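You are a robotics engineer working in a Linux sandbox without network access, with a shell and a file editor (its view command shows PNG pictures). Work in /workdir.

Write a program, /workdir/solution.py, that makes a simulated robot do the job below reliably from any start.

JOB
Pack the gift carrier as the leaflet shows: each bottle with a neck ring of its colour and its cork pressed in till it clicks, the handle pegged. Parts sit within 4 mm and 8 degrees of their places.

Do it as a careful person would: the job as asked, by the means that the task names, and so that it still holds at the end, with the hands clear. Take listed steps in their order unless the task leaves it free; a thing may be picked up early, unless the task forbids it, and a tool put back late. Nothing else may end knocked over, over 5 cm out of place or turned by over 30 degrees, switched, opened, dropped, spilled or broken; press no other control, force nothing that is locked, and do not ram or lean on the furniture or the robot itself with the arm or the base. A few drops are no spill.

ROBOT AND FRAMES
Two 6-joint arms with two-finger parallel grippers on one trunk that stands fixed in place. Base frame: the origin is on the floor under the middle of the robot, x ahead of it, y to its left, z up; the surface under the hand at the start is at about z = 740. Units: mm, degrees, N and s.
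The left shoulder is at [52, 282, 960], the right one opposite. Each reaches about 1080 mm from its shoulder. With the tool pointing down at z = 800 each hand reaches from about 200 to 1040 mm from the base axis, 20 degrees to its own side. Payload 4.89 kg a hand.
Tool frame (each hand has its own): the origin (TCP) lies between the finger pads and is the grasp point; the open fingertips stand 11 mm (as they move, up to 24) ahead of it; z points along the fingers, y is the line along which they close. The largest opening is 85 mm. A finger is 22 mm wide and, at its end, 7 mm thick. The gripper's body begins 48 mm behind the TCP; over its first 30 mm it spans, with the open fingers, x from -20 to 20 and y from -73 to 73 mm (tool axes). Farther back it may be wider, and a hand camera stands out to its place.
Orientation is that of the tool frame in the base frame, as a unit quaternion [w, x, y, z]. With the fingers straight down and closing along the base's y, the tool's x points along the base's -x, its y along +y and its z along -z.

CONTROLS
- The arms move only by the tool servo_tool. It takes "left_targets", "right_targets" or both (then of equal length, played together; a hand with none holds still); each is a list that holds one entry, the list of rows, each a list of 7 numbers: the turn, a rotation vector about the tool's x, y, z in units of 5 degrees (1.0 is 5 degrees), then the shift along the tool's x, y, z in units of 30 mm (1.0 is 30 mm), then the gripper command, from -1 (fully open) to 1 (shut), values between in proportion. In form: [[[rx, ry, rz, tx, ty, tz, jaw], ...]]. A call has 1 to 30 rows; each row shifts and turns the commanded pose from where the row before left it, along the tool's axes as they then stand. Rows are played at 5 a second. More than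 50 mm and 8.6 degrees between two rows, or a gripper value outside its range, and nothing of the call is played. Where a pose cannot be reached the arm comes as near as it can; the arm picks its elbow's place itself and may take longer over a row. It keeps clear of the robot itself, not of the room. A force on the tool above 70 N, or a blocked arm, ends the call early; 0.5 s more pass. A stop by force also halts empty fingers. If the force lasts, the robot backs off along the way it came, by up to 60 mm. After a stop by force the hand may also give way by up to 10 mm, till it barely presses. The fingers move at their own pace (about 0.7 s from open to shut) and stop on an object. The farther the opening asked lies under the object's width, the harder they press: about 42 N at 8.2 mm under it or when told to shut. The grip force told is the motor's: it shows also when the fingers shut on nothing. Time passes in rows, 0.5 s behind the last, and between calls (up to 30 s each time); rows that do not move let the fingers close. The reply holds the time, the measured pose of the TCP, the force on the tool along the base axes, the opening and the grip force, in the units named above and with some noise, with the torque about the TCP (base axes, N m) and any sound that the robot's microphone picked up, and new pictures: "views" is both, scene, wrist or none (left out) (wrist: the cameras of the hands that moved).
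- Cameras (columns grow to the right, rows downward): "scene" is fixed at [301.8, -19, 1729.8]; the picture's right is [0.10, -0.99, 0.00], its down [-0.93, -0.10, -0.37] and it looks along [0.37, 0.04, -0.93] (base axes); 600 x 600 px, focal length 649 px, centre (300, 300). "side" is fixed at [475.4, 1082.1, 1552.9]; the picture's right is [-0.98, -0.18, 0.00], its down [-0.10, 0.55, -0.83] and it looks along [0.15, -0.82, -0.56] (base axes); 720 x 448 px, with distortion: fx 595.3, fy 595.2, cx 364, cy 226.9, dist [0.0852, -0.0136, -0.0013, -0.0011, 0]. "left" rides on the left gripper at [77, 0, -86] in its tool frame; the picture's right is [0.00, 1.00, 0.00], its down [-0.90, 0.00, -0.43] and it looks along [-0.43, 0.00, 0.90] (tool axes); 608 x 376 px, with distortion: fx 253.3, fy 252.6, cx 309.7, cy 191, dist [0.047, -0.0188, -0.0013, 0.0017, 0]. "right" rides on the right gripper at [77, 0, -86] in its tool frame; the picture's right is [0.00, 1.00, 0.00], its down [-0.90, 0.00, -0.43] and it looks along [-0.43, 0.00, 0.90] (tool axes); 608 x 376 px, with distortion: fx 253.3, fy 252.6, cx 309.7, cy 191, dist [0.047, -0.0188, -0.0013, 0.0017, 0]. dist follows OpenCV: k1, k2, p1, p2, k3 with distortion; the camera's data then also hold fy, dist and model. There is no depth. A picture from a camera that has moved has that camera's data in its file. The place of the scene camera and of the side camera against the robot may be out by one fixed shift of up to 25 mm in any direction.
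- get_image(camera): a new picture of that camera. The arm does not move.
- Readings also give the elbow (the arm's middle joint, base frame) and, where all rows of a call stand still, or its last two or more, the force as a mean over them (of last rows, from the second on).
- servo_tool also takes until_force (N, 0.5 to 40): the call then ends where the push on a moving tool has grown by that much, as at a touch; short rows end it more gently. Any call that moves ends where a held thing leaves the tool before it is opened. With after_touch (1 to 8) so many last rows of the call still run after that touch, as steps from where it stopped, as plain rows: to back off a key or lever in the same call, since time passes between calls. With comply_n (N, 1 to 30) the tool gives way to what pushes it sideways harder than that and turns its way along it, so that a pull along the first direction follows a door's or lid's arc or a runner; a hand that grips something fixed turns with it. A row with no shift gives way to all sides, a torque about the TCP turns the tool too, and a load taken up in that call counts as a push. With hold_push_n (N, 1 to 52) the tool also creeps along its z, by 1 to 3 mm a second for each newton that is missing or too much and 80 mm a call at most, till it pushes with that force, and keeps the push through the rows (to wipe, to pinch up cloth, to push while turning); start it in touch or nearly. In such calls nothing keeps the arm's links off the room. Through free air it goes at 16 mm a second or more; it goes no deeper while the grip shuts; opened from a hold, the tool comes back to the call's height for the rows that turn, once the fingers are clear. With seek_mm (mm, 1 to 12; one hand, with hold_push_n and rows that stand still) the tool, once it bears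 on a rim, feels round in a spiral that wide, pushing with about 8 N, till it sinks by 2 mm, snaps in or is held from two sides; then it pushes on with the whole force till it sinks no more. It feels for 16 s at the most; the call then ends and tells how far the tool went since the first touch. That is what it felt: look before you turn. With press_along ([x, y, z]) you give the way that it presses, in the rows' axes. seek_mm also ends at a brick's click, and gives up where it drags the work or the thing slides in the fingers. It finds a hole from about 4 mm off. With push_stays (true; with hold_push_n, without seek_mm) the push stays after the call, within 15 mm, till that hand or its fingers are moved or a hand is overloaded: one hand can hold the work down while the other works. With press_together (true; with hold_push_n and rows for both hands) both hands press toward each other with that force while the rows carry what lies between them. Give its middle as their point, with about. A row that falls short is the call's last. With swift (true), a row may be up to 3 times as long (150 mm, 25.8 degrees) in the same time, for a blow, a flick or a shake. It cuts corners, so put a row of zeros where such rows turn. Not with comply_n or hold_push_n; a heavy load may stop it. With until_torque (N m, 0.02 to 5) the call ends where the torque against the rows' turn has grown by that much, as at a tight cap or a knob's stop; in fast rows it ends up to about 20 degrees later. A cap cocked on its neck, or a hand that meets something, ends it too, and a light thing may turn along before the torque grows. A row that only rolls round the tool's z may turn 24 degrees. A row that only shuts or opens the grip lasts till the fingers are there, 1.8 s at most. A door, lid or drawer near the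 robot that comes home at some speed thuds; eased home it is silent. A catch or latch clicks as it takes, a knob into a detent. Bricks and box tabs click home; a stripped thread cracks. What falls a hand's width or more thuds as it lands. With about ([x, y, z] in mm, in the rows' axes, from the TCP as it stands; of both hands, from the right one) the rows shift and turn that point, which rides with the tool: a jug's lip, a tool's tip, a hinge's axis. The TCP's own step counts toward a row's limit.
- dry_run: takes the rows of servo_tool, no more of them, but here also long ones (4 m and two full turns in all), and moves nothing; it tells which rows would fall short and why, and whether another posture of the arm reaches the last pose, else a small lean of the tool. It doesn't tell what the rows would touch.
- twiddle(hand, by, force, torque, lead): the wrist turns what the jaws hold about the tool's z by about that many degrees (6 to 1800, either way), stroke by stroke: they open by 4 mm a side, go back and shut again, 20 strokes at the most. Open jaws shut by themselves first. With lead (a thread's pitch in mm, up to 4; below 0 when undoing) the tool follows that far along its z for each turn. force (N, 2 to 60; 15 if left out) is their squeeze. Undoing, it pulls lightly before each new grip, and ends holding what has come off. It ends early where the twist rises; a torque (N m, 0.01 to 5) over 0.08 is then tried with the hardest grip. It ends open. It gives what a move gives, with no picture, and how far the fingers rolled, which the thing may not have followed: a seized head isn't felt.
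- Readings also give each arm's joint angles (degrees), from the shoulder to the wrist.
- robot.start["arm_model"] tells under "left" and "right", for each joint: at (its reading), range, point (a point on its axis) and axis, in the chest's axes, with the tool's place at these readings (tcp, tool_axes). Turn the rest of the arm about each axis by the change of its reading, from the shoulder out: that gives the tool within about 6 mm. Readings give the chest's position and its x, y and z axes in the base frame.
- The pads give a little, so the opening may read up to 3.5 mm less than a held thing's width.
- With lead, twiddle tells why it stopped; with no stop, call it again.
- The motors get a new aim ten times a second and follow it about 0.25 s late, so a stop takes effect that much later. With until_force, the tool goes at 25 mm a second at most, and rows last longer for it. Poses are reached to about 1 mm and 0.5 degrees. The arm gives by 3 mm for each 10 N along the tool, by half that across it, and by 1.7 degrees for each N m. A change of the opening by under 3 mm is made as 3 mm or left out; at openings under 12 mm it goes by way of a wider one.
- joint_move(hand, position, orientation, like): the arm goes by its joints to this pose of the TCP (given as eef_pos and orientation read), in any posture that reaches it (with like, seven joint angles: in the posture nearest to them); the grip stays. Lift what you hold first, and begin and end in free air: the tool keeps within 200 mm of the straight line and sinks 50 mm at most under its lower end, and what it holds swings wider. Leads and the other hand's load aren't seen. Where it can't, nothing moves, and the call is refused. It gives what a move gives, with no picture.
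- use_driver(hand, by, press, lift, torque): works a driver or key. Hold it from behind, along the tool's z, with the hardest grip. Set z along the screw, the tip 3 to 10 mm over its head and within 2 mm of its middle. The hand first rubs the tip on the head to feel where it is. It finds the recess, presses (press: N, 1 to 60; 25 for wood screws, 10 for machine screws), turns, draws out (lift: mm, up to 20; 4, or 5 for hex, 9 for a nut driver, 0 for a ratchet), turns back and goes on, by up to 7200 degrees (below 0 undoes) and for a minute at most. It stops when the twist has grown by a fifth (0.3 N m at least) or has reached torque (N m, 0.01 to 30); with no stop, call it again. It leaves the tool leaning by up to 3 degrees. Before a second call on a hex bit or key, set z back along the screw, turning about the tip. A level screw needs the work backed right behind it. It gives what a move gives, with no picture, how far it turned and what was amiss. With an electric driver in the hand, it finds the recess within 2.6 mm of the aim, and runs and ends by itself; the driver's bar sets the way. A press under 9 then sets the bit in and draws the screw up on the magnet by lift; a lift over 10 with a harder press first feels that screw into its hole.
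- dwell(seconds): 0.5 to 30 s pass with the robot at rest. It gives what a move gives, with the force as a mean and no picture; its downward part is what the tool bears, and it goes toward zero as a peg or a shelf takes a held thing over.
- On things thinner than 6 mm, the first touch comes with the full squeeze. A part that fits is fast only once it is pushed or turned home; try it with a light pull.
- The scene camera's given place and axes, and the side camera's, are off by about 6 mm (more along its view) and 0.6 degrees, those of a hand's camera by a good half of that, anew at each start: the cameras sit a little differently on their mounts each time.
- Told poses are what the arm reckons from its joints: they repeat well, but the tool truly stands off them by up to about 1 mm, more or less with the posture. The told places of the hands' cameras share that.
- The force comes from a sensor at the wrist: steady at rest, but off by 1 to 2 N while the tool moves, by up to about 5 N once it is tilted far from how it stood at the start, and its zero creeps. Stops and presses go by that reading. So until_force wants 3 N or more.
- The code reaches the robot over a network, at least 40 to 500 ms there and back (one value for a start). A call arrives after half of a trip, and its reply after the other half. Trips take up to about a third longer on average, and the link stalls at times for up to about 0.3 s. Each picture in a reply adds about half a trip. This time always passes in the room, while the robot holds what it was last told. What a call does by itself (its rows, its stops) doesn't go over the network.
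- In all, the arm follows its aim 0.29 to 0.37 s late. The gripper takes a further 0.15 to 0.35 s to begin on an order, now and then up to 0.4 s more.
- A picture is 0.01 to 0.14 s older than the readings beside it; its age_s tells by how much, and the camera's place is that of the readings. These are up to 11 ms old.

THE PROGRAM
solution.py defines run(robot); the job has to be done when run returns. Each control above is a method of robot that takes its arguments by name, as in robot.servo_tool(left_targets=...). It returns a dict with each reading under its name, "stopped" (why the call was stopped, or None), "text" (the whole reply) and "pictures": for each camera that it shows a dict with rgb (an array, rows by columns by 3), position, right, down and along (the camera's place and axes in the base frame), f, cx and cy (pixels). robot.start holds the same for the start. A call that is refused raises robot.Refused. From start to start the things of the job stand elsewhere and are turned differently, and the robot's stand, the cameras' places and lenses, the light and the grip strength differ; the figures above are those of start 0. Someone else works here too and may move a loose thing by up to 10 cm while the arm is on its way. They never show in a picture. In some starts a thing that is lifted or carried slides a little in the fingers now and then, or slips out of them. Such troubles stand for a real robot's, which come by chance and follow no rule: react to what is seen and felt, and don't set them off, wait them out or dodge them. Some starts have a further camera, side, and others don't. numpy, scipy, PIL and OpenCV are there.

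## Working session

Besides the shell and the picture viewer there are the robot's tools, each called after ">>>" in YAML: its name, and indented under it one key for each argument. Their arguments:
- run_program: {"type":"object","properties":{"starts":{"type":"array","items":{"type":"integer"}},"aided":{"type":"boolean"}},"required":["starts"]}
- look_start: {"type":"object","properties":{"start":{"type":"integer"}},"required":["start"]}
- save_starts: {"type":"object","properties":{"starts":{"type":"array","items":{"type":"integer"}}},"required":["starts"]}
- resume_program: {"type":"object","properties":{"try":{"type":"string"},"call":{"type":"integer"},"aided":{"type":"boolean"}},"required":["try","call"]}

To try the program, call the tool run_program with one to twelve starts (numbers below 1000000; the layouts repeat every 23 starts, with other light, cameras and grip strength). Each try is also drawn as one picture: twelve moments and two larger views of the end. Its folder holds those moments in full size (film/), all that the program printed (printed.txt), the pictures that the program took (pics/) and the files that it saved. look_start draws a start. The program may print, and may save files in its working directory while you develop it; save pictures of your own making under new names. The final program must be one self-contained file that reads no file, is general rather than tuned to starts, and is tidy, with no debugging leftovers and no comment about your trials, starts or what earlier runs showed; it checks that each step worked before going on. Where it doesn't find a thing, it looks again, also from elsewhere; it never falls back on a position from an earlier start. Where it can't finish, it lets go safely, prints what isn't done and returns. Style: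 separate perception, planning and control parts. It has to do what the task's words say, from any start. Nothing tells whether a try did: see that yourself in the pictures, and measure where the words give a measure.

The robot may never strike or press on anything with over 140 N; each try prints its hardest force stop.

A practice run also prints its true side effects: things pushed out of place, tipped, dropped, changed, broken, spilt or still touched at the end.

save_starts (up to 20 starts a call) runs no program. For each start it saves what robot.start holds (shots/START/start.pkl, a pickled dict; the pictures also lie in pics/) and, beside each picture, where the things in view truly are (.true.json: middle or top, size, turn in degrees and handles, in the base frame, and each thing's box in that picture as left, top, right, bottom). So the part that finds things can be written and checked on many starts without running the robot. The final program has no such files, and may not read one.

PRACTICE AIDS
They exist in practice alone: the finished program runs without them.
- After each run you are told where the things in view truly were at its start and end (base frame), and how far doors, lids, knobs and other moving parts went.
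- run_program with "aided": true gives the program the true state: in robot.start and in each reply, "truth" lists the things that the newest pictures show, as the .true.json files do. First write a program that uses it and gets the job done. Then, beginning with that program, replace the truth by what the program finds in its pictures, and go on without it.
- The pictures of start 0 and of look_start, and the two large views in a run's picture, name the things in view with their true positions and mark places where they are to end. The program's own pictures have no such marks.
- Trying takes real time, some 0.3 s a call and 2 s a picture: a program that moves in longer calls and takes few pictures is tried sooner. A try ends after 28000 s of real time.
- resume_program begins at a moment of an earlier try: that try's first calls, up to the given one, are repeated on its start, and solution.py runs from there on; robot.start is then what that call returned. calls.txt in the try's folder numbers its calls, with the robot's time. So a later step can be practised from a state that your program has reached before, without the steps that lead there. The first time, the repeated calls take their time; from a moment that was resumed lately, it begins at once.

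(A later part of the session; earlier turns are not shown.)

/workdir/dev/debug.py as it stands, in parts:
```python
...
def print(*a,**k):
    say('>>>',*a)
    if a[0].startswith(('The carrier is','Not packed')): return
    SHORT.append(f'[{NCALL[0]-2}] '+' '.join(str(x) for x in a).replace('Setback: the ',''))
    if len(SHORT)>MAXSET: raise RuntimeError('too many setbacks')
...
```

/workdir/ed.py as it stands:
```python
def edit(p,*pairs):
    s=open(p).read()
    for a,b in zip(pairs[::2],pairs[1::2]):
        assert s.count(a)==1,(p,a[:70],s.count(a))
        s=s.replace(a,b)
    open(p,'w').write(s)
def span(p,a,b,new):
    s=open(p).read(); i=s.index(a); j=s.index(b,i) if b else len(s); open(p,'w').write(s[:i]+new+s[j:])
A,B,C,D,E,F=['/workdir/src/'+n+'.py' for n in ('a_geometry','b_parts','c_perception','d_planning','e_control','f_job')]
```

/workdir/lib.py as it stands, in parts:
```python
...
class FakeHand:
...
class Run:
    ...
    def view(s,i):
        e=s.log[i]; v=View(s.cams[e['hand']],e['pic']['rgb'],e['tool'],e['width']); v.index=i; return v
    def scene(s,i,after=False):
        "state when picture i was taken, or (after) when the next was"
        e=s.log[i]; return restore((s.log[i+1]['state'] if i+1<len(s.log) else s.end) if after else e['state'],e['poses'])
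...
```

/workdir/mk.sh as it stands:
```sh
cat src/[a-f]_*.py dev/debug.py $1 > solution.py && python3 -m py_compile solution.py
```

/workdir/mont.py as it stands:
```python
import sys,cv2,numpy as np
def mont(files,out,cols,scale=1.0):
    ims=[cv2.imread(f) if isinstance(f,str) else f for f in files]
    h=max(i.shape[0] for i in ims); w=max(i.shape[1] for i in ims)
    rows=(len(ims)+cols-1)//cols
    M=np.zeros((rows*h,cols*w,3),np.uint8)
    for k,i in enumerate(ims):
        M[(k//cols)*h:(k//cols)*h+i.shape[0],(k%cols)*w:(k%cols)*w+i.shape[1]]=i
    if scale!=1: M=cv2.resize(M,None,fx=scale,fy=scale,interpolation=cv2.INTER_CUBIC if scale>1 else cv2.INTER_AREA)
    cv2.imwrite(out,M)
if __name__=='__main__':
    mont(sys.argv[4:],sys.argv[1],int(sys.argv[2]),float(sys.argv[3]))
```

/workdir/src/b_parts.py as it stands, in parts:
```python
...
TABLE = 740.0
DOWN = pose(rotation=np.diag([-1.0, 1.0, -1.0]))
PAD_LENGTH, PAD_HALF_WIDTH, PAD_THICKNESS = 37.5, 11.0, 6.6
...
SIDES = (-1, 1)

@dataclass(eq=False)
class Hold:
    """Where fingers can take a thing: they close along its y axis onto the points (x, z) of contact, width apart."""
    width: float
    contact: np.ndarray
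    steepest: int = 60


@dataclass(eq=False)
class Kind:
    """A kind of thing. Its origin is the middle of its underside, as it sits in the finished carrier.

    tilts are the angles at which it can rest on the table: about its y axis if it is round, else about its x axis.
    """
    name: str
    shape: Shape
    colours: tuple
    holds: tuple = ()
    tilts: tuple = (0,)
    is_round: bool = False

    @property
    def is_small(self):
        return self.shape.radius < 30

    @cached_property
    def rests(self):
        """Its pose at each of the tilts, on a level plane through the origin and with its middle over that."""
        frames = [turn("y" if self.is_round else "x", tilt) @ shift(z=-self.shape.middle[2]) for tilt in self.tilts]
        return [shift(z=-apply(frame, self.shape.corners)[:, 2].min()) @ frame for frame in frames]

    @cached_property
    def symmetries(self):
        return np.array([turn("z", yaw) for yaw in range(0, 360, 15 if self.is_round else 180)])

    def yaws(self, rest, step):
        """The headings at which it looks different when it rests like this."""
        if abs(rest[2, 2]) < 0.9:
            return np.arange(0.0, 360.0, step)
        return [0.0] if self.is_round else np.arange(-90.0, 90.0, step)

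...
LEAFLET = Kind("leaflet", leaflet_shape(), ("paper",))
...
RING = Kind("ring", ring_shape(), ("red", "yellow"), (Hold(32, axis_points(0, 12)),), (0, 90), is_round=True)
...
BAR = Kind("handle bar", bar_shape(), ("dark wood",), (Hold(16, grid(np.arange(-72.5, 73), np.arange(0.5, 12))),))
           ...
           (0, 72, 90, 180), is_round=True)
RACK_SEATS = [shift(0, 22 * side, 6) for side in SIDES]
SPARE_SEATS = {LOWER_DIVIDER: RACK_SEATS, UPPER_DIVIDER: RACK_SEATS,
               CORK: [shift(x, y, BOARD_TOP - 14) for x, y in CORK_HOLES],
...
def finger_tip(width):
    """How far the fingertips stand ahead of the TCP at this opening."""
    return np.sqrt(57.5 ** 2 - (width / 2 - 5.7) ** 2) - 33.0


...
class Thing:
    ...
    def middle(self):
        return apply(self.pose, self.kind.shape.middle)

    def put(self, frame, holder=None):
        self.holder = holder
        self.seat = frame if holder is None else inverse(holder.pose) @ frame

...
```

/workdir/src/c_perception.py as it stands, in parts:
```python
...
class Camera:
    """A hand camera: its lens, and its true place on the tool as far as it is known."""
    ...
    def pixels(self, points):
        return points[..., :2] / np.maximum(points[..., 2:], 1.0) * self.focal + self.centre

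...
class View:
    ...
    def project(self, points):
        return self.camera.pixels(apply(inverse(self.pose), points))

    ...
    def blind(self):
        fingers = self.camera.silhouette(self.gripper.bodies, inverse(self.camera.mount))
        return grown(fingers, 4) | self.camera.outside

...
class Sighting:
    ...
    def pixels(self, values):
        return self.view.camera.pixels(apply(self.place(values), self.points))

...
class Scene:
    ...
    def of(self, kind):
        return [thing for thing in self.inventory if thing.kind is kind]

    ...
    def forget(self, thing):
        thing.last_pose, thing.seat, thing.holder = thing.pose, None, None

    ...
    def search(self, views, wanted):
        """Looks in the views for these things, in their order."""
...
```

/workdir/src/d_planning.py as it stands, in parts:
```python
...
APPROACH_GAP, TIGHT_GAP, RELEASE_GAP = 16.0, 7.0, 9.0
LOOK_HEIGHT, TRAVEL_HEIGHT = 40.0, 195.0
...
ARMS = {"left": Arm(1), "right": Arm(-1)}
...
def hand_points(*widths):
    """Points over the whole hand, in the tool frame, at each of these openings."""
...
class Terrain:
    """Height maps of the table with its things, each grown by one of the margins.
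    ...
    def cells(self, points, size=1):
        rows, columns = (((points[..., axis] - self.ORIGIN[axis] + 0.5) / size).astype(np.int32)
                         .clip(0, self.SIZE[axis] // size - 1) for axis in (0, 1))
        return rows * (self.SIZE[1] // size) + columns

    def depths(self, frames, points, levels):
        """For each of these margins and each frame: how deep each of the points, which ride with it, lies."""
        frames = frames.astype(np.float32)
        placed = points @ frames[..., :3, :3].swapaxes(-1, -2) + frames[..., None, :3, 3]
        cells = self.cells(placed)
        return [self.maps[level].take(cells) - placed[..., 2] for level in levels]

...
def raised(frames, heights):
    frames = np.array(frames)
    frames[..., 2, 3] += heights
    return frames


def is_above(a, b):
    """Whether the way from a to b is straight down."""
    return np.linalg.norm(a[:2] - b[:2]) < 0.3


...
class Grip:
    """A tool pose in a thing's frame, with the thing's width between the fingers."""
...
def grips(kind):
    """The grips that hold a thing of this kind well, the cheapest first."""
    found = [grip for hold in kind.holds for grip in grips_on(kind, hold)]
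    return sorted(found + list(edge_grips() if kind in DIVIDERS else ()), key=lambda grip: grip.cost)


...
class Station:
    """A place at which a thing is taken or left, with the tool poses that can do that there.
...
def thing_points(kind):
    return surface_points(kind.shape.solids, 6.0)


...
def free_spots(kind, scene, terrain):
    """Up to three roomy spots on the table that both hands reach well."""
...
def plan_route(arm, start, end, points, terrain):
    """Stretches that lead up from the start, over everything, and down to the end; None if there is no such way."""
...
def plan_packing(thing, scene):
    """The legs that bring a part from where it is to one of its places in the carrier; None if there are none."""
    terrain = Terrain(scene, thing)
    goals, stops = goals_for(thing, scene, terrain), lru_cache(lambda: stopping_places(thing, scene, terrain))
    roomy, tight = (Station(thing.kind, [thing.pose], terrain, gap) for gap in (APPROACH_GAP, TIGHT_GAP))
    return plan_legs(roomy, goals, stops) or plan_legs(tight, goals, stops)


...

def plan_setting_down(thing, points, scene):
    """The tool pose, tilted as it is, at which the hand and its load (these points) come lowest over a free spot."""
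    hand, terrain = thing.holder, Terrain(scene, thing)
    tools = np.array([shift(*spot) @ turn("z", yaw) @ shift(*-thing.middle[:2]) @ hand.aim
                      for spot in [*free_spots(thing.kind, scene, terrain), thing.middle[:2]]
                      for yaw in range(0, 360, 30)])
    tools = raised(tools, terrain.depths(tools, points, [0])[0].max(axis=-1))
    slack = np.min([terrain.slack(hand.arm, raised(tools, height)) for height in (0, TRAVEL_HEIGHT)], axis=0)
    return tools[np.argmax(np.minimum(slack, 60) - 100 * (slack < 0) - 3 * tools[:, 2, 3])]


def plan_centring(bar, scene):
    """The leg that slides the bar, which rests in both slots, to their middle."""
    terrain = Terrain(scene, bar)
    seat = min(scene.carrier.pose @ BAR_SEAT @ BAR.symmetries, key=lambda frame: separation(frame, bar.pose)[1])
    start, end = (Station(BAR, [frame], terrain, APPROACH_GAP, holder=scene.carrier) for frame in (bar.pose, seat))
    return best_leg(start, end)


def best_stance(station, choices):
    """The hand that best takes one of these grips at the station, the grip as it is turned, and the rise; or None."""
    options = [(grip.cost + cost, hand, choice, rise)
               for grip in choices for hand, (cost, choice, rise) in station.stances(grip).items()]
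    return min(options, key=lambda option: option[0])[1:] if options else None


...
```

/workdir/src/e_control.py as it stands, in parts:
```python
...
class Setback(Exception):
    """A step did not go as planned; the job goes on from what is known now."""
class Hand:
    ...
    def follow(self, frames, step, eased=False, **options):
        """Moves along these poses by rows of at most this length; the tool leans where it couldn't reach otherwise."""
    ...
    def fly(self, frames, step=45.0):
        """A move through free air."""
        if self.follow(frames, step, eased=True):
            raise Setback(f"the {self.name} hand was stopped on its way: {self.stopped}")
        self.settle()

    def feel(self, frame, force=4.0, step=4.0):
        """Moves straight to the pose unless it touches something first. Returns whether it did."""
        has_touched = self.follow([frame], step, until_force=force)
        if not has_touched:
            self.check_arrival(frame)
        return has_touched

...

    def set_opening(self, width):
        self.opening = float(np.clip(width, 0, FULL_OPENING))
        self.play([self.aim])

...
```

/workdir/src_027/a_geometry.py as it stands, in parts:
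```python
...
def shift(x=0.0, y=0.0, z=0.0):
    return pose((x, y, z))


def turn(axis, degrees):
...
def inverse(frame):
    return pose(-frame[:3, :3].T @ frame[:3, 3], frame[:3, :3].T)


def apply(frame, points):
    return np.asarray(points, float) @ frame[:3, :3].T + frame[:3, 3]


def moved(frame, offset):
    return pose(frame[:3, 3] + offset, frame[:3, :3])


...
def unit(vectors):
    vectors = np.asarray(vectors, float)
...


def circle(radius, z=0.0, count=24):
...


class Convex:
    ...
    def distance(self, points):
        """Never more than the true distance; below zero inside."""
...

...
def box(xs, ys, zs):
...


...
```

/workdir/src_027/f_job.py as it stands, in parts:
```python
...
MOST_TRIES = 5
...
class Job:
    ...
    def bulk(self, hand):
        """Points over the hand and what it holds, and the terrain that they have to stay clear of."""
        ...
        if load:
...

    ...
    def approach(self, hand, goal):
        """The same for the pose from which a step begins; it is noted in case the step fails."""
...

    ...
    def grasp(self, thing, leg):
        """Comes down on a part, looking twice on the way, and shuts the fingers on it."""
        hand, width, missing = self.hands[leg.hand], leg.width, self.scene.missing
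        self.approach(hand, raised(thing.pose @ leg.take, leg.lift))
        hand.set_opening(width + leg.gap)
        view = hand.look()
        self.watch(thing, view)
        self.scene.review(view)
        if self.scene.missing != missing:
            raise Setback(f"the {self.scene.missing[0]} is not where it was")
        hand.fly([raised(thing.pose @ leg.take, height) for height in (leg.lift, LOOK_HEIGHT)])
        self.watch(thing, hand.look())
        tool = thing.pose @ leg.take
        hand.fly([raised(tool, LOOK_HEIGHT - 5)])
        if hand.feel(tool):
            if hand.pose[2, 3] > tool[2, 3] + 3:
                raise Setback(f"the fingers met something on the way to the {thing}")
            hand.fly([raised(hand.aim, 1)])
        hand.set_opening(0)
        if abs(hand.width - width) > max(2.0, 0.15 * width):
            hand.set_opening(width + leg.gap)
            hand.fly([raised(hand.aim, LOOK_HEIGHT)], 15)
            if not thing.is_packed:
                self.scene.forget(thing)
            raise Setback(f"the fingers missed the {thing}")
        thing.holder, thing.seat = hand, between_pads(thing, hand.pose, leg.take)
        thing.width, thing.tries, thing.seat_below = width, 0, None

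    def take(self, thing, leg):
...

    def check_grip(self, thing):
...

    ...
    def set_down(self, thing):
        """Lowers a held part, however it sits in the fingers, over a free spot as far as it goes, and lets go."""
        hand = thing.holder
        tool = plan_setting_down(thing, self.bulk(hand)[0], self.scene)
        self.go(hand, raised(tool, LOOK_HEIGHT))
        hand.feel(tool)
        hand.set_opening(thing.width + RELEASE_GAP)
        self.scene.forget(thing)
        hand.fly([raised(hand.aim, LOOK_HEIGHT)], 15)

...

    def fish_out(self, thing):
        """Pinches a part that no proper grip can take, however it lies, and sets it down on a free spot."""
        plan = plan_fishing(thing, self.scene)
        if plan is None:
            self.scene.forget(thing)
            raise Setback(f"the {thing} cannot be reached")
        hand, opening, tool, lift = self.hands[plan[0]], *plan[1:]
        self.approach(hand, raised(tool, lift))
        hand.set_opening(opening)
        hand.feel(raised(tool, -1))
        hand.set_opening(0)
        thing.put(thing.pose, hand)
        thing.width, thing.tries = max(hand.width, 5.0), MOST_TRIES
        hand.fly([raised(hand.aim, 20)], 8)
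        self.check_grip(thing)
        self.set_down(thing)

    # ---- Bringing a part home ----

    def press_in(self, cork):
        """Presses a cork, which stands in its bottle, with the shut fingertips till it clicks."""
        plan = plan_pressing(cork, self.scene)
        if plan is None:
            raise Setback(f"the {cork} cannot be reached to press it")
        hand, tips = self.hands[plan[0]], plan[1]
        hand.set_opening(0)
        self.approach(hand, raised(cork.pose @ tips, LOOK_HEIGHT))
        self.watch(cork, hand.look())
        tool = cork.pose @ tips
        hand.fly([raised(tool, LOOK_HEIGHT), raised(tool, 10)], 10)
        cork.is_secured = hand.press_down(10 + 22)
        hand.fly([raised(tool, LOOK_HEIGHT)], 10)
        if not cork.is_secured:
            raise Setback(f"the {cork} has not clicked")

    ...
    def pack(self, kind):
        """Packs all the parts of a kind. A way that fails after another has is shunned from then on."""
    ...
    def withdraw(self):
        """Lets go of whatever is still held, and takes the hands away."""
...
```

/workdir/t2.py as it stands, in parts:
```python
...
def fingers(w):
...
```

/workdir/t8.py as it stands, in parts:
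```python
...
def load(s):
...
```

View /workdir/v/a.png

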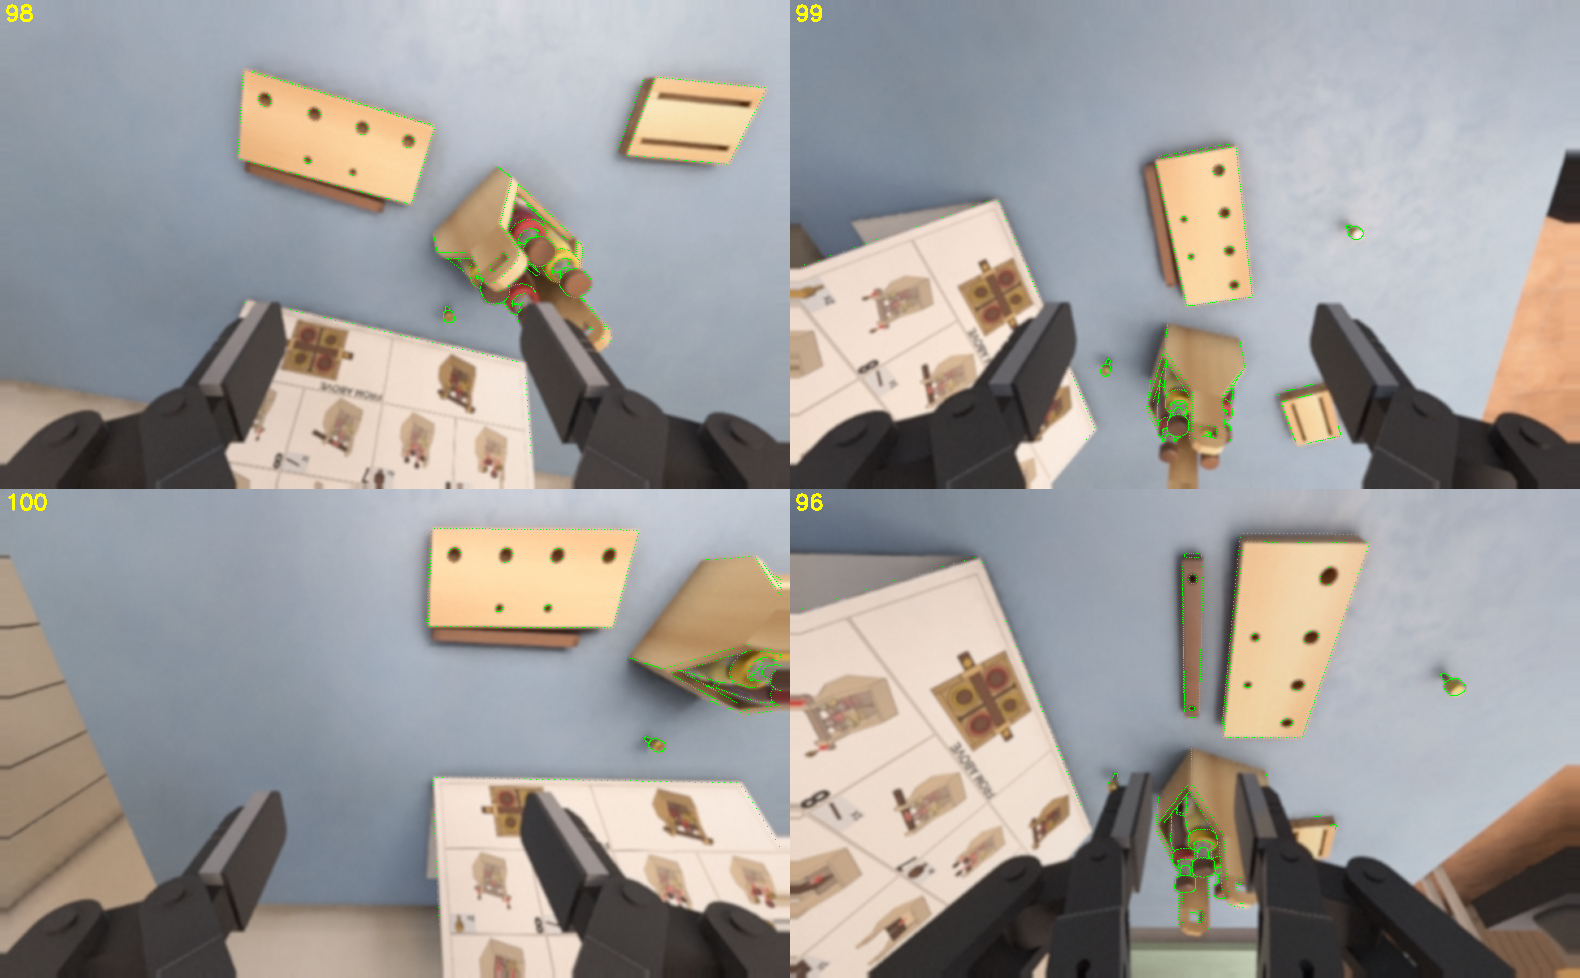

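```bash
cd /workdir && python3 - <<'E'
from ed import *
edit(B,'''RACK_SEATS = [shift(0, 22 * side, 6) for side in SIDES]
''','''BAR_THICKNESS, BAR_ON_ITS_SIDE = 12, shift(z=8) @ turn("x", 90) @ shift(z=-6)
RACK_SEATS = [shift(0, 22 * side, 6) for side in SIDES]
''','''    @property
    def pose(self):
        return self.seat if self.holder is None else self.holder.pose @ self.seat
''','''    @property
    def is_bar_on_its_side(self):
        return self.kind is BAR and abs(self.pose[2, 1]) > 0.9

    @property
    def pose(self):
        return self.seat if self.holder is None else self.holder.pose @ self.seat
''')
span(D,'def plan_setting_down','def plan_centring','''def plan_setting_down(thing, scene):
    """The tool pose at which the hand and its load come lowest over a free spot.

    The tool stays tilted as it is, but a bar on its side is rolled so far that it will tip over.
    """
    hand, terrain, width = thing.holder, Terrain(scene, thing), round(thing.width)
    points = np.vstack([hand_points(width, width + RELEASE_GAP), apply(thing.seat, thing_points(thing.kind))])
    rolled = [shift(*-thing.middle[:2]) @ thing.pose @ turn("x", roll) @ inverse(thing.seat)
              for roll in ((-50, 50) if thing.is_bar_on_its_side else (0,))]
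    tools = np.array([shift(*spot) @ turn("z", yaw) @ tool for tool in rolled for yaw in range(0, 360, 30)
                      for spot in [*free_spots(thing.kind, scene, terrain), thing.middle[:2]]])
    tools = raised(tools, terrain.depths(tools, points, [0])[0].max(axis=-1) + 0.1)
    slack = np.min([terrain.slack(hand.arm, raised(tools, height)) for height in (0, TRAVEL_HEIGHT)], axis=0)
    crowding = terrain.crowding(tools, points) + terrain.crowding(backed_off(tools), points).clip(max=5)
    return tools[np.argmax(np.minimum(slack, 60) - 100 * (slack < 0) - 3 * tools[:, 2, 3] - 10 * crowding)]


''')
span(D,'def best_stance',None,'''@dataclass
class Stance:
    """How a hand works at a place: its pose against the place, its opening, and the height to come down from."""
    hand: str
    pose: np.ndarray
    opening: float
    lift: float


def best_stance(station, choices):
    """The best way to take one of these grips at the station; None if there is none."""
    options = [(grip.cost + cost, Stance(hand, choice, grip.width + station.gap, rise))
               for grip in choices for hand, (cost, choice, rise) in station.stances(grip).items()]
    return min(options, key=lambda option: option[0])[1] if options else None


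def fingertips_on(spot):
    """Shut fingertips on this spot of a thing, upright or slanted, as grips."""
    return [Grip(spot @ turn("y", tilt) @ DOWN @ shift(np.sign(tilt) * (PAD_HALF_WIDTH - 1), 0, -finger_tip(0)), 0.0,
                 abs(tilt) / 30) for tilt in range(-40, 41, 10)]


def plan_pressing(thing, scene):
    """The stance that puts shut fingertips on the middle of the thing's top."""
    tips = fingertips_on(shift(z=thing.kind.shape.corners[:, 2].max()))
    return best_stance(Station(thing.kind, [thing.pose], Terrain(scene, thing), 0.0), tips)


def plan_fishing(thing, scene):
    """A place and a stance to pinch a bar on its side by the top, or a small part from any side, like a ring."""
    if thing.is_bar_on_its_side:
        kind, place = BAR, thing.pose @ inverse(BAR_ON_ITS_SIDE)
        pinches = [Grip(shift(x, 0, 10 + finger_tip(BAR_THICKNESS)) @ DOWN, BAR_THICKNESS, abs(x) / 50)
                   for x in range(-60, 61, 15)]
    else:
        kind, place = RING, shift(*thing.middle[:2], apply(thing.pose, thing.kind.shape.corners)[:, 2].min())
        pinches = grips(RING) if thing.kind.is_small else ()
    terrain = Terrain(scene, thing)
    stances = (best_stance(Station(kind, [place], terrain, gap), pinches) for gap in (APPROACH_GAP, TIGHT_GAP))
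    return next(((place, stance) for stance in stances if stance), None)


def plan_dragging(thing, scene):
    """A spot on top of a low part, a way that takes the part into the open, and a stance to drag it by that spot."""
    terrain, points = Terrain(scene, thing), apply(thing.pose, thing_points(thing.kind))
    top, ways = points[:, 2].max(), circle(50.0, count=16)
    paths = points + np.linspace(0, 1, 11)[:, None, None] * ways[:, None, None]
    room = ndimage.distance_transform_edt(terrain.maps[0] < TABLE + 3).take(terrain.cells(paths))
    touching, last_room = (room == 0).sum(axis=2), room[:, -1].min(axis=1)
    is_open = (np.diff(touching) <= 0).all(axis=1) & (last_room > 10) & (top < TABLE + 45)
    is_open &= scene.table.distance(thing.middle + ways) < -thing.kind.shape.radius
    merits = np.minimum(last_room, 35) - 0.1 * ways[:, 0]
    for way in ways[is_open][np.argsort(-merits[is_open])]:
        for aside in (0, 3, 6):
            spot = moved(shift(*thing.middle[:2], top), aside * unit(way))
            stance = best_stance(Station(RING, [spot, moved(spot, way)], terrain, 0.0), fingertips_on(np.eye(4)))
            if stance:
                return spot, way, stance
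    return None
''')
edit(D,'''def is_above(a, b):''','''def backed_off(tools):
    """The tool poses drawn back along the fingers."""
    return tools @ shift(z=-20)


def is_above(a, b):''')
edit(E,'''    def set_opening(self, width):''','''    def wipe(self, way):
        """Moves sideways by so much while it keeps pressing down lightly."""
        self.follow([moved(self.aim, way)], 4, hold_push_n=9, press_along=(-self.aim[2, :3]).tolist())

    def set_opening(self, width):''')
edit(F,'''        if abs(hand.width - width) > max(2.0, 0.15 * width):
            hand.set_opening(width + leg.gap)
            hand.fly([raised(hand.aim, LOOK_HEIGHT)], 15)
            if not thing.is_packed:
''','''        felt_width = hand.width
        if abs(felt_width - width) > max(2.0, 0.15 * width):
            hand.set_opening(width + leg.gap)
            hand.fly([raised(hand.aim, LOOK_HEIGHT)], 15)
            if thing.kind is BAR and thing.holder is None and abs(felt_width - BAR_THICKNESS) < 2:
                thing.put(thing.pose @ BAR_ON_ITS_SIDE)
                raise Setback(f"the {thing} lies on its side")
            if not thing.is_packed:
''','''        tool = plan_setting_down(thing, self.bulk(hand)[0], self.scene)
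''','''        tool = plan_setting_down(thing, self.scene)
''','''        hand.feel(tool)
        hand.set_opening(thing.width + RELEASE_GAP)
        self.scene.forget(thing)
        hand.fly([raised(hand.aim, LOOK_HEIGHT)], 15)
''','''        hand.feel(raised(tool, -1))
        hand.set_opening(thing.width + RELEASE_GAP)
        self.scene.forget(thing)
        hand.fly([backed_off(hand.aim), raised(backed_off(hand.aim), LOOK_HEIGHT)], 8)
''')
span(F,'    def fish_out','    # ---- Bringing a part home','''    # ---- Getting at a part that has fallen ----

    def fish_out(self, thing):
        """Pinches a part that no proper grip can take and sets it down on a free spot; failing that, drags it."""
        plan = plan_fishing(thing, self.scene)
        if plan is None:
            return self.drag_out(thing)
        place, stance = plan
        hand, tool = self.hands[stance.hand], place @ stance.pose
        self.approach(hand, raised(tool, stance.lift))
        hand.set_opening(stance.opening)
        hand.feel(raised(tool, -1))
        hand.set_opening(0)
        thing.put(moved(thing.pose, -apply(inverse(hand.pose), thing.middle)[1] * hand.pose[:3, 1]), hand)
        thing.width, thing.tries = max(hand.width, 5.0), MOST_TRIES
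        hand.fly([raised(hand.aim, 20)], 8)
        self.check_grip(thing)
        self.set_down(thing)

    def drag_out(self, thing):
        """Slides a part that lies too close to other things into the open, with the fingertips on its top."""
        plan = plan_dragging(thing, self.scene)
        if plan:
            spot, way, stance = plan
            hand, tool = self.hands[stance.hand], spot @ stance.pose
            hand.set_opening(0)
            self.approach(hand, raised(tool, stance.lift))
            hand.fly([raised(tool, LOOK_HEIGHT)])
            if hand.feel(raised(tool, -4)) and hand.pose[2, 3] < tool[2, 3] + 7:
                hand.wipe(way)
            hand.fly([raised(hand.aim, LOOK_HEIGHT)], 10)
        self.scene.forget(thing)
        if not plan:
            raise Setback(f"the {thing} cannot be reached")

''')
edit(F,'''        plan = plan_pressing(cork, self.scene)
        if plan is None:
            raise Setback(f"the {cork} cannot be reached to press it")
        hand, tips = self.hands[plan[0]], plan[1]
''','''        stance = plan_pressing(cork, self.scene)
        if stance is None:
            raise Setback(f"the {cork} cannot be reached to press it")
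        hand, tips = self.hands[stance.hand], stance.pose
''')
E
export OMP_NUM_THREADS=1; python3 - <<'E'
from lib import *
r=Run('027_start113'); sc=r.scene(100); t=sc.of(BAR)[0]; sc.search([r.view(i) for i in (98,99,100)],sc.missing); print(t.middle)
t0=time.time(); print(plan_fishing(t,sc)); p=plan_dragging(t,sc); print(p,time.time()-t0)
t.put(moved(t.pose,p[1])@BAR_ON_ITS_SIDE); print(t.is_bar_on_its_side, plan_packing(t,sc),time.time()-t0); place,st=plan_fishing(t,sc); print(st)
h=FakeHand(st.hand,place@st.pose); h.arm=ARMS[st.hand]; t.put(t.pose,h); t.width=12; h.pose=raised(h.pose,20)
tool=plan_setting_down(t,sc); print(tool, apply(tool@t.seat,BAR.shape.corners)[:,2].min())
pts=np.vstack([hand_points(12),apply(t.seat,thing_points(BAR))]); print(len(plan_route(h.arm,h.pose,raised(tool,40),pts,Terrain(sc,t))))
E
```

```text
[ 829.38 -157.63  745.98]
None
(array([[   1.  ,    0.  ,    0.  ,  829.38],
       [   0.  ,    1.  ,    0.  , -157.63],
       [   0.  ,    0.  ,    1.  ,  751.99],
       [   0.  ,    0.  ,    0.  ,    1.  ]]), array([ 35.36, -35.36,   0.  ]), Stance(hand='right', pose=array([[ 0.85, -0.5 ,  0.15,  4.89],
       [-0.49, -0.87, -0.09, -2.82],
       [ 0.17,  0.  , -0.98, 25.59],
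       [ 0.  ,  0.  ,  0.  ,  1.  ]]), opening=0.0, lift=np.float64(183.0141092445482))) 0.38362669944763184
True None 16.609285354614258
Stance(hand='right', pose=array([[-1. ,  0. ,  0. ,  0. ],
       [ 0. ,  1. ,  0. ,  0. ],
       [ 0. ,  0. , -1. , 34.5],
       [ 0. ,  0. ,  0. ,  1. ]]), opening=28.0, lift=np.float64(195.0177707396964))
[[   0.01    0.64   -0.77  562.44]
 [   1.     -0.01    0.01 -280.18]
 [   0.     -0.77   -0.64  770.04]
 [   0.      0.      0.      1.  ]] 743.264094092183
3
```

```bash
cd /workdir && ls dev; grep -l "pkl" dev/*; cat dev/e9.py; sed -n '432,440p' runs/027_start113/calls.txt
```

```text
base.py
debug.py
e1.py
e10.py
e2.py
e3.py
e4.py
e5.py
e6.py
e7.py
e8.py
e9.py
first.py
survey.py
dev/base.py
dev/debug.py
dev/e4.py
dev/e5.py
dev/e6.py
dev/survey.py
# dividers only; each is let fall once: the first at the lift, the second from higher up beside the rack
PACKING_ORDER=(LOWER_DIVIDER,UPPER_DIVIDER)
_t=Job.take; DROPPED=[LOWER_DIVIDER]
def _tk(s,t,leg):
    _t(s,t,leg)
    if t.kind not in DROPPED:
        DROPPED.append(t.kind); h=t.holder
        if t.kind is UPPER_DIVIDER:
            tool=plan_setting_down(t,s.bulk(h)[0],s.scene); s.go(h,raised(tool,90)@turn('x',5))
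        h.set_opening(20); h.set_opening(0)
        raise Setback('dropped for the test')
Job.take=_tk
MAXSET=8
432 1031.2 s servo_tool
433 1032.2 s servo_tool
434 1033.8 s servo_tool
435 1035.2 s servo_tool
436 1039.3 s servo_tool
437 1041.0 s servo_tool
438 1041.9 s servo_tool
439 1045.7 s servo_tool
440 1046.5 s servo_tool
```

```bash
cd /workdir && cat dev/e6.py | head -20
```

```text
def run(robot):
    b=Bot(robot); out=[]
    def snap(h,tag):
        o=robot.servo_tool(**{h+'_targets':[[[0]*6+[b.jaw[h]]]]},views='wrist'); b.st.update(o)
        out.append(dict(tag=tag,hand=h,pic=o['pictures'][h],st={k:v for k,v in o.items() if k!='pictures'}))
    T=robot.start['truth']; c=[t for t in T if t['name']=='bottle carrier'][0]['centre']
    P=(885,-355,752) if abs(c[0]-CX4)<3 else P5
    h='right'
    b.go('left',[480,560,1080],down(0))
    b.go(h,[700,-330,1040],down(0))
    for az,el,d in [(0,62,190),(0,40,190),(50,50,190),(-50,50,190),(30,35,190),(-30,35,190)]:
        p,R=b.campose(h,P,d,az,el); b.go(h,p+[0,0,0],R); snap(h,'cork'); b.show(h)
    pickle.dump(out,open('views.pkl','wb'))
```

```bash
cd /workdir && cat > mkres.py <<'E'
"mkres.py run pic kinds : hook that restores the state at a picture and packs these kinds"
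import pickle,base64,sys
log,end=pickle.load(open(f'runs/{sys.argv[1]}/log.pkl','rb')); i=int(sys.argv[2])
pics={}
for e in log: pics[e['hand']]=({k:(v if k!='rgb' else None) for k,v in e['pic'].items()},e['mount'])
blob=base64.b64encode(pickle.dumps((log[i]['state'],pics))).decode()
open('dev/res.py','w').write(f'''
import base64
def _run(robot):
    job=Job(robot); sc=job.scene; state,pics=pickle.loads(base64.b64decode("{blob}"))
    for t,(seat,h) in zip(sc.inventory,state):
        t.seat=seat; t.holder=None if h is None else job.hands[h] if isinstance(h,str) else sc.inventory[h]
    for t in sc.inventory: t.is_secured=t.is_packed
    for n,(p,m) in pics.items():
        p['rgb']=np.zeros((376,608,3)); job.hands[n].camera=Camera(p); job.hands[n].camera.mount=m
    sc.table=box((380,1250),(-650,750),(0,2000))
    try:
        for kind in ({sys.argv[3]},): job.pack(kind)
    finally: job.withdraw()
''')
E
python3 mkres.py 027_start113 98 BAR && sh mk.sh dev/res.py
```

```text
(no output)
```

>>> resume_program:
  try: "027_start113"
  call: 435
  aided: true

```text
start 113: the program ran to its end; ended at 1694 s after 251 calls; force stops 0; side effects: none; picture: runs/028_start113/film.png
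truly, at the start (base frame, mm): bottle carrier middle [826.0, 67.0, 828.0], turned -115.0 degrees; slotted divider middle [634.0, 209.0, 772.0], turned -79.0 degrees; slotted divider middle [677.0, 217.0, 772.0], turned -79.0 degrees; small sloe gin bottle middle [591.0, 110.0, 800.0], turned -82.0 degrees; neck ring middle [664.0, 346.0, 746.0], turned 163.0 degrees; small sloe gin bottle middle [905.0, 313.0, 800.0], turned 25.0 degrees; neck ring middle [922.0, -173.0, 746.0], turned -48.0 degrees; small elderflower bottle middle [639.0, 26.0, 800.0], turned 16.0 degrees; neck ring middle [770.0, -305.0, 746.0], turned -27.0 degrees; small elderflower bottle middle [851.0, 207.0, 800.0], turned 145.0 degrees; neck ring middle [968.0, -90.0, 746.0], turned 6.0 degrees; handle bar middle [855.0, -149.0, 746.0], turned 90.0 degrees; brass peg middle [958.0, 45.0, 754.0], turned 97.0 degrees; brass peg middle [601.0, -119.0, 754.0], turned -26.0 degrees; cork stopper middle [506.0, 139.0, 753.0], turned -125.0 degrees; cork stopper middle [622.0, -171.0, 753.0], turned 80.0 degrees
truly, at the end (base frame, mm): bottle carrier middle [829.0, 70.0, 828.0], turned -115.0 degrees; slotted divider middle [829.0, 70.0, 774.0], turned -115.0 degrees; slotted divider middle [830.0, 70.0, 774.0], turned 155.0 degrees; small sloe gin bottle middle [863.0, 82.0, 808.0], turned -107.0 degrees; neck ring middle [796.0, 58.0, 844.0], turned -154.0 degrees; small sloe gin bottle middle [796.0, 58.0, 808.0], turned -141.0 degrees; neck ring middle [863.0, 82.0, 844.0], turned 48.0 degrees; small elderflower bottle middle [843.0, 36.0, 808.0], turned 96.0 degrees; neck ring middle [816.0, 102.0, 844.0], turned 84.0 degrees; small elderflower bottle middle [816.0, 103.0, 808.0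], turned 105.0 degrees; neck ring middle [843.0, 36.0, 844.0], turned 20.0 degrees; handle bar middle [829.0, 70.0, 898.0], turned -115.0 degrees; brass peg middle [958.0, 45.0, 754.0], turned 97.0 degrees; brass peg middle [601.0, -119.0, 754.0], turned -26.0 degrees; cork stopper middle [816.0, 103.0, 868.0], turned -30.0 degrees; cork stopper middle [863.0, 82.0, 868.0], turned -109.0 degrees
[40] handle bar lies on its side. [75] handle bar lies on its side. [111] handle bar lies on its side. [179] handle bar does not go through its slots. | packed 15 home 15
```

```bash
cd /workdir && cut -c1-150 runs/028_start113/log.txt | head -48
```

```text
  search 3 ['handle bar']
  search 6 [('handle bar', [831.0, -158.0, 746.0], np.float64(1.0))]
    open 0 0.0 grip 29.0 F [-0.5 -0.6  0.5]
    feel 20 HIT [0.5 1.1 6.6] F [ 0.4 -0.1  0.9] M [ 60 160 -10]
  search 3 [('handle bar', [868.0, -193.0, 746.0], np.float64(1.0))]
TAKE handle bar [ 868.3 -192.8  740. ] call 30 t1127 right c4.0 -20/88>-20/65 tip [-56.2   0.    6. ]
    v9 handle bar ok [-0.8  0.1  0.   0.   0.  -0.3] e0.31 c0.76 ERR[ 1.6  0.3 -2. ] tilt 90/0.0
    v10 handle bar ok [ 0.2 -0.4  0.   0.   0.   0.1] e0.47 c0.73 ERR[ 1.8 -0.2 -2. ] tilt 90/0.0
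    feel 37 free [ 0.2  0.5 -0.6] F [-0.1 -1.9  1.2] M [180  30 -20]
    open 0 12.0 grip 38.8 F [-0.1 -1.5  1.2]
>>> Setback: the handle bar lies on its side.
    feel 46 free [-0.2  0.1 -0.5] F [-0.6 -0.1  0.4] M [ 30 -70   0]
    open 0 12.0 grip 38.6 F [-0.5 -0.4  0.5]
    feel 52 free [-0.  -0.2  0.1] F [ 4.4  0.  -0.3] M [ 70 470 -30]
  search 3 [('handle bar', [584.0, 20.0, 746.0], np.float64(1.0))]
TAKE handle bar [584.1  19.7 739.9] call 64 t1241 right c4.0 -20/88>-20/65 tip [-56.2   0.    6. ]
    v14 handle bar ok [-0.9  0.6  0.   0.  -0.   0.6] e0.64 c0.76 ERR[ 2.2  0.3 -2.1] tilt 90/0.0
    v15 handle bar ok [-0.7 -0.4 -0.1  0.  -0.  -0.6] e0.69 c0.72 ERR[ 1.5 -0.1 -2.2] tilt 90/0.0
    feel 72 free [-0.3  0.5 -0.3] F [-0.1 -1.3  0.8] M [130  40 -10]
    open 0 12.0 grip 39.2 F [-0.3 -1.4  1.2]
>>> Setback: the handle bar lies on its side.
    feel 81 free [1.9 0.  2.4] F [0.  0.5 0.7] M [-90 -20  10]
    open 0 12.0 grip 38.2 F [0.2 0.3 0.8]
    feel 87 free [0.2 0.1 0.6] F [ 1.4 -1.8  1.5] M [120 270 200]
  search 3 [('handle bar', [583.0, 19.0, 746.0], np.float64(1.0))]
TAKE handle bar [583.4  19.4 739.8] call 100 t1361 right c4.0 -20/88>-20/65 tip [-56.2   0.    6. ]
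    v19 handle bar ok [-0.7  0.5  0.   0.  -0.   0.3] e0.42 c0.75 ERR[ 2.7 -0.  -2.1] tilt 90/0.0
    v20 handle bar ok [-0.8 -0.  -0.1  0.  -0.  -0.5] e0.66 c0.75 ERR[ 1.9 -0.1 -2.2] tilt 90/0.0
    feel 108 free [ 0.2  0.4 -0.5] F [-0.4 -1.   0.7] M [100 -10 -40]
    open 0 12.0 grip 39.0 F [-0.1 -1.1  0.9]
>>> Setback: the handle bar lies on its side.
    feel 117 free [ 1.7 -0.1  1.7] F [0.2 0.3 0.3] M [-60   0  20]
    open 0 12.0 grip 39.0 F [0.3 0.3 0.5]
    feel 123 free [ 1.2 -0.1  0.9] F [ 1.6 -1.2  1.4] M [ 50 280 130]
  search 3 [('handle bar', [572.0, 20.0, 746.0], np.float64(1.0))]
TAKE handle bar [571.8  19.9 740.4] call 136 t1481 right c4.0 -20/-92>-20/65 tip [-56.2   0.    6. ]
    v24 handle bar ok [-0.3 -0.  -0.1  0.   0.  -0.1] e0.84 c0.93 ERR[-0.5 -0.2  0.3] tilt 0/0.0
    v25 handle bar ok [ 0.6  0.5 -0.2 -0.   0.   0.2] e0.72 c0.93 ERR[0.1 0.4 0.2] tilt 0/0.0
    feel 143 free [-0.7 -0.3 -0.8] F [-0.8  0.3 -0.2] M [ -30 -120   30]
    open 0 16.0 grip 38.7 F [-0.8  0.3 -0.2]
    v26 aside  e0.67 [-0.3  1.2 -0. ] e0.68 [-0.3  1.2  0. ] ERR[-0.8 -0.8 -0. ] tilt 0/0.5
  LEAVE [818.6  46.4 891.6] on carrier call 151
    v28 hand  [-0.3 -0.1 -0.  -0.  -0.1 -0. ] e0.43 alt 0.47 [-2.4  4.7 -2.3] w 16.0 F [ 0.4 -1.1  0.6] ERR[-0.2 -0.9  0.2] tilt 0/0.2
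    v28 carrier ok [-0.5 -0.2  0.  -0.   0.   0.2] e0.66 c0.00 ERR[-0.1  0.2 -0.6] tilt 0/0.1
    feel 156 free [ 0.  -0.1 -0.2] F [ 0.4 -0.7  0.4] M [ 60 100   0]
    v29 hand  [-0.  -0.1  0.1  0.   0.1  0. ] e0.47 alt 0.48 [0.1 1.2 0.5] w 16.0 F [ 0.6 -0.8  0.5] ERR[-0.5 -1.   0.2] tilt 0/0.2
    v29 carrier ok [0. 0. 0. 0. 0. 0.] unseen ERR[-0.1  0.2 -0.6] tilt 0/0.1
    feel 161 free [ 0.3 -0.  -0.1] F [ 0.5 -0.6  0.5] M [ 20 120  10]
```

```bash
cd /workdir && python3 - <<'E'
from ed import *
edit(D,'((-50, 50) if thing.is_bar_on_its_side','((-56, 56) if thing.is_bar_on_its_side')
edit(F,'''        hand.feel(raised(tool, -1))
        hand.set_opening(thing.width + RELEASE_GAP)''','''        hand.feel(raised(tool, -6), step=3)
        hand.set_opening(thing.width + RELEASE_GAP)''')
E
cat > dev/e11.py <<'E'
_inspect=Job.inspect
def _stop(s,t): raise RuntimeError('flat again')
Job.inspect=_stop
E
sh mk.sh "dev/res.py dev/e11.py"
```

```text
(no output)
```

>>> resume_program:
  try: "027_start113"
  call: 435
  aided: true

```text
start 113: the program ran to its end; ended at 1254 s after 72 calls; force stops 0; side effects: none; picture: runs/029_start113/film.png
truly, at the start (base frame, mm): bottle carrier middle [826.0, 67.0, 828.0], turned -115.0 degrees; slotted divider middle [634.0, 209.0, 772.0], turned -79.0 degrees; slotted divider middle [677.0, 217.0, 772.0], turned -79.0 degrees; small sloe gin bottle middle [591.0, 110.0, 800.0], turned -82.0 degrees; neck ring middle [664.0, 346.0, 746.0], turned 163.0 degrees; small sloe gin bottle middle [905.0, 313.0, 800.0], turned 25.0 degrees; neck ring middle [922.0, -173.0, 746.0], turned -48.0 degrees; small elderflower bottle middle [639.0, 26.0, 800.0], turned 16.0 degrees; neck ring middle [770.0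, -305.0, 746.0], turned -27.0 degrees; small elderflower bottle middle [851.0, 207.0, 800.0], turned 145.0 degrees; neck ring middle [968.0, -90.0, 746.0], turned 6.0 degrees; handle bar middle [855.0, -149.0, 746.0], turned 90.0 degrees; brass peg middle [958.0, 45.0, 754.0], turned 97.0 degrees; brass peg middle [601.0, -119.0, 754.0], turned -26.0 degrees; cork stopper middle [506.0, 139.0, 753.0], turned -125.0 degrees; cork stopper middle [622.0, -171.0, 753.0], turned 80.0 degrees
truly, at the end (base frame, mm): bottle carrier middle [828.0, 67.0, 828.0], turned -115.0 degrees; slotted divider middle [828.0, 67.0, 774.0], turned -115.0 degrees; slotted divider middle [828.0, 67.0, 774.0], turned 155.0 degrees; small sloe gin bottle middle [861.0, 79.0, 808.0], turned -107.0 degrees; neck ring middle [795.0, 55.0, 844.0], turned -154.0 degrees; small sloe gin bottle middle [795.0, 55.0, 808.0], turned -141.0 degrees; neck ring middle [861.0, 80.0, 844.0], turned 48.0 degrees; small elderflower bottle middle [842.0, 33.0, 808.0], turned 97.0 degrees; neck ring middle [814.0, 99.0, 844.0], turned 84.0 degrees; small elderflower bottle middle [815.0, 100.0, 808.0], turned 105.0 degrees; neck ring middle [842.0, 33.0, 844.0], turned 20.0 degrees; handle bar middle [555.0, -236.0, 746.0], turned 89.0 degrees; brass peg middle [958.0, 45.0, 754.0], turned 97.0 degrees; brass peg middle [601.0, -119.0, 754.0], turned -26.0 degrees; cork stopper middle [815.0, 100.0, 868.0], turned -29.0 degrees; cork stopper middle [861.0, 79.0, 868.0], turned -109.0 degrees
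[40] handle bar lies on its side. [72] right hand was stopped on its way: stopped in row 5 (right hand): the held thing left the tool; the commanded pose is now the measured one. RuntimeError('flat again') | packed 14 home 14
```

```bash
cd /workdir && cut -c1-170 runs/029_start113/log.txt | sed -n 11,26p; tail -8 runs/029_start113/calls.txt; grep -H "left the tool" runs/02[1-7]*/log.txt | grep '!' | cut -c1-100; for f in runs/02[1-7]*/log.txt; do grep -B6 -m1 "left the tool" $f | grep -E "TAKE|LEAVE" | cut -c1-140; done
```

```text
>>> Setback: the handle bar lies on its side.
    feel 45 free [0.4 0.  0.4] F [-0.1 -0.6  0.4] M [100  20   0]
    open 0 12.0 grip 38.9 F [-0.3 -0.7  0.5]
    feel 51 free [ 0.8 -0.   0.1] F [-5.3 -3.8  2.3] M [  90 -470 -410]
  search 3 [('handle bar', [546.0, -278.0, 746.0], np.float64(1.0))]
TAKE handle bar [ 546.3 -277.5  740. ] call 61 t1224 right c4.0 -20/-92>-20/65 tip [-56.2   0.    6. ]
    v14 handle bar ok [ 0.1 -0.1 -0.   0.   0.   0.2] e0.90 c0.94 ERR[-0.7  0.4 -0.1] tilt 180/0.0
    v15 handle bar ok [ 0.4  0.3 -0.1 -0.   0.   0.1] e0.73 c0.94 ERR[-0.3  0.7 -0.2] tilt 180/0.0
    feel 68 free [ 0.3  0.2 -0.1] F [-0.9  0.4 -0.2] M [ -30 -130   50]
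    open 0 16.0 grip 38.7 F [-0.8  0.1 -0.2]
      ! 72 stopped in row 5 (right hand): the held thing left the tool; the commanded pose is now the measured one | heard: thud 
>>> Setback: the right hand was stopped on its way: stopped in row 5 (right hand): the held thing left the tool; the commanded pose is now the measured one.
Traceback (most recent call last):
  File "solution.py", line 2353, in run
    try: _run(robot)
         ~~~~^^^^^^^
500 1242.3 s servo_tool
501 1243.2 s servo_tool
502 1244.2 s servo_tool
503 1246.7 s servo_tool
504 1248.2 s servo_tool
505 1249.9 s servo_tool
506 1252.2 s servo_tool
507 1253.8 s servo_tool
runs/021_start60/log.txt:      ! 41 stopped in row 5 (left hand): the held thing left the tool; the 
runs/021_start69/log.txt:      ! 530 stopped in row 5 (left hand): the held thing left the tool; the
runs/022_start62/log.txt:      ! 41 stopped in row 5 (left hand): the held thing left the tool; the 
runs/023_start69/log.txt:      ! 120 stopped in row 5 (right hand): the held thing left the tool; th
runs/024_start62/log.txt:      ! 108 stopped in row 4 (left hand): the held thing left the tool; the
runs/025_start100/log.txt:      ! 446 stopped in row 10 (left hand): the held thing left the tool; t
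runs/025_start102/log.txt:      ! 55 stopped in row 13 (left hand): the held thing left the tool; th
runs/025_start105/log.txt:      ! 360 stopped in row 7 (left hand): the held thing left the tool; th
runs/025_start106/log.txt:      ! 253 stopped in row 20 (left hand): the held thing left the tool; t
runs/025_start106/log.txt:      ! 349 stopped in row 30 (right hand): the held thing left the tool; 
runs/026_start64/log.txt:      ! 259 stopped in row 4 (left hand): the held thing left the tool; the
runs/027_start113/log.txt:      ! 434 stopped in row 5 (right hand): the held thing left the tool; t
runs/027_start115/log.txt:      ! 438 stopped in row 22 (left hand): the held thing left the tool; t
TAKE peg [526.7  15.3 739.6] call 519 t1239 left c4.6 +10/-60>+10/-91 tip [-7.5  0.  18. ]
TAKE slot-down divider [ 407.8 -190.9  740.5] call 109 t294 right c1.7 +20/124>+20/179 tip [-22.6   0.   35.5]
  LEAVE [818.1 358.8 793.3] on rack call 102
TAKE handle bar [975.9  14.5 739. ] call 432 t1133 left c6.8 +60/106>+60/88 tip [-51.9   0.   12. ]
  LEAVE [891.9 118.3 747.8] on carrier call 47
TAKE cork [ 726.6 -204.2  739.5] call 347 t907 left c2.2 +20/-180>+20/141 tip [ 2.2 -1.2 12.5]
  LEAVE [968.1 190.  853.5] on yellow bottle call 359
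TAKE yellow ring [ 541.9 -174.6  740.2] call 239 t583 left c2.1 +0/-90>+0/107 tip [0.  0.  1.5]
  LEAVE [730.2  49.3 837.8] on yellow bottle call 251
TAKE handle bar [ 853.8 -148.9  739.3] call 420 t998 right c4.1 -20/90>-20/65 tip [-56.2   0.    6. ]
TAKE cork [372.  170.8 752. ] call 425 t1045 left c4.0 +60/60>-30/-107 tip [ 0.   0.  12.5]
  LEAVE [733.1  85.  854.2] on yellow bottle call 436
```

```bash
cd /workdir && export OMP_NUM_THREADS=1 && cat > t42.py <<'E'
from lib import *
out=[]
for name in sorted(glob.glob('runs/025_start1*')+glob.glob('runs/027_start1*')):
    r=Run(name[5:]); sc=r.scene(15); L=sc.of(LEAFLET)[0]
    if not L.is_found: print(name,'no leaflet'); continue
    u,v=np.meshgrid(np.linspace(-60,-211,190),np.linspace(.5,0,190))
    P=apply(L.pose,np.stack([152*v,u,3+260*v],-1)); best=None
    for i in range(0,len(r.log)):
        e=r.log[i]; cam=r.cams[e['hand']]; T=e['tool']@cam.mount
        q=apply(inverse(T),P[::21,::21].reshape(-1,3)); px=cam.pixels(q)
        if q[:,2].min()<50 or px.min()<0 or (px>cam.size).any(): continue
        w=r.view(i); vis=~w.blind[px[:,1].astype(int).clip(0,375),px[:,0].astype(int).clip(0,607)]
        s=vis.mean()**4*cv2.contourArea(cv2.convexHull(px.astype(np.float32)))
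        if best is None or s>best[0]: best=s,w
    if best is None: print(name,'no view'); continue
    w=best[1]; im=cv2.remap(w.image,w.project(P).astype(np.float32),None,cv2.INTER_CUBIC).clip(0,255)[...,::-1].astype(np.uint8).copy()
    cv2.putText(im,name[-3:],(3,15),0,.5,(255,0,0),1); out.append(im)
mont(out,'v/a.png',5)
E
python3 t42.py
```

```text
(no output)
```

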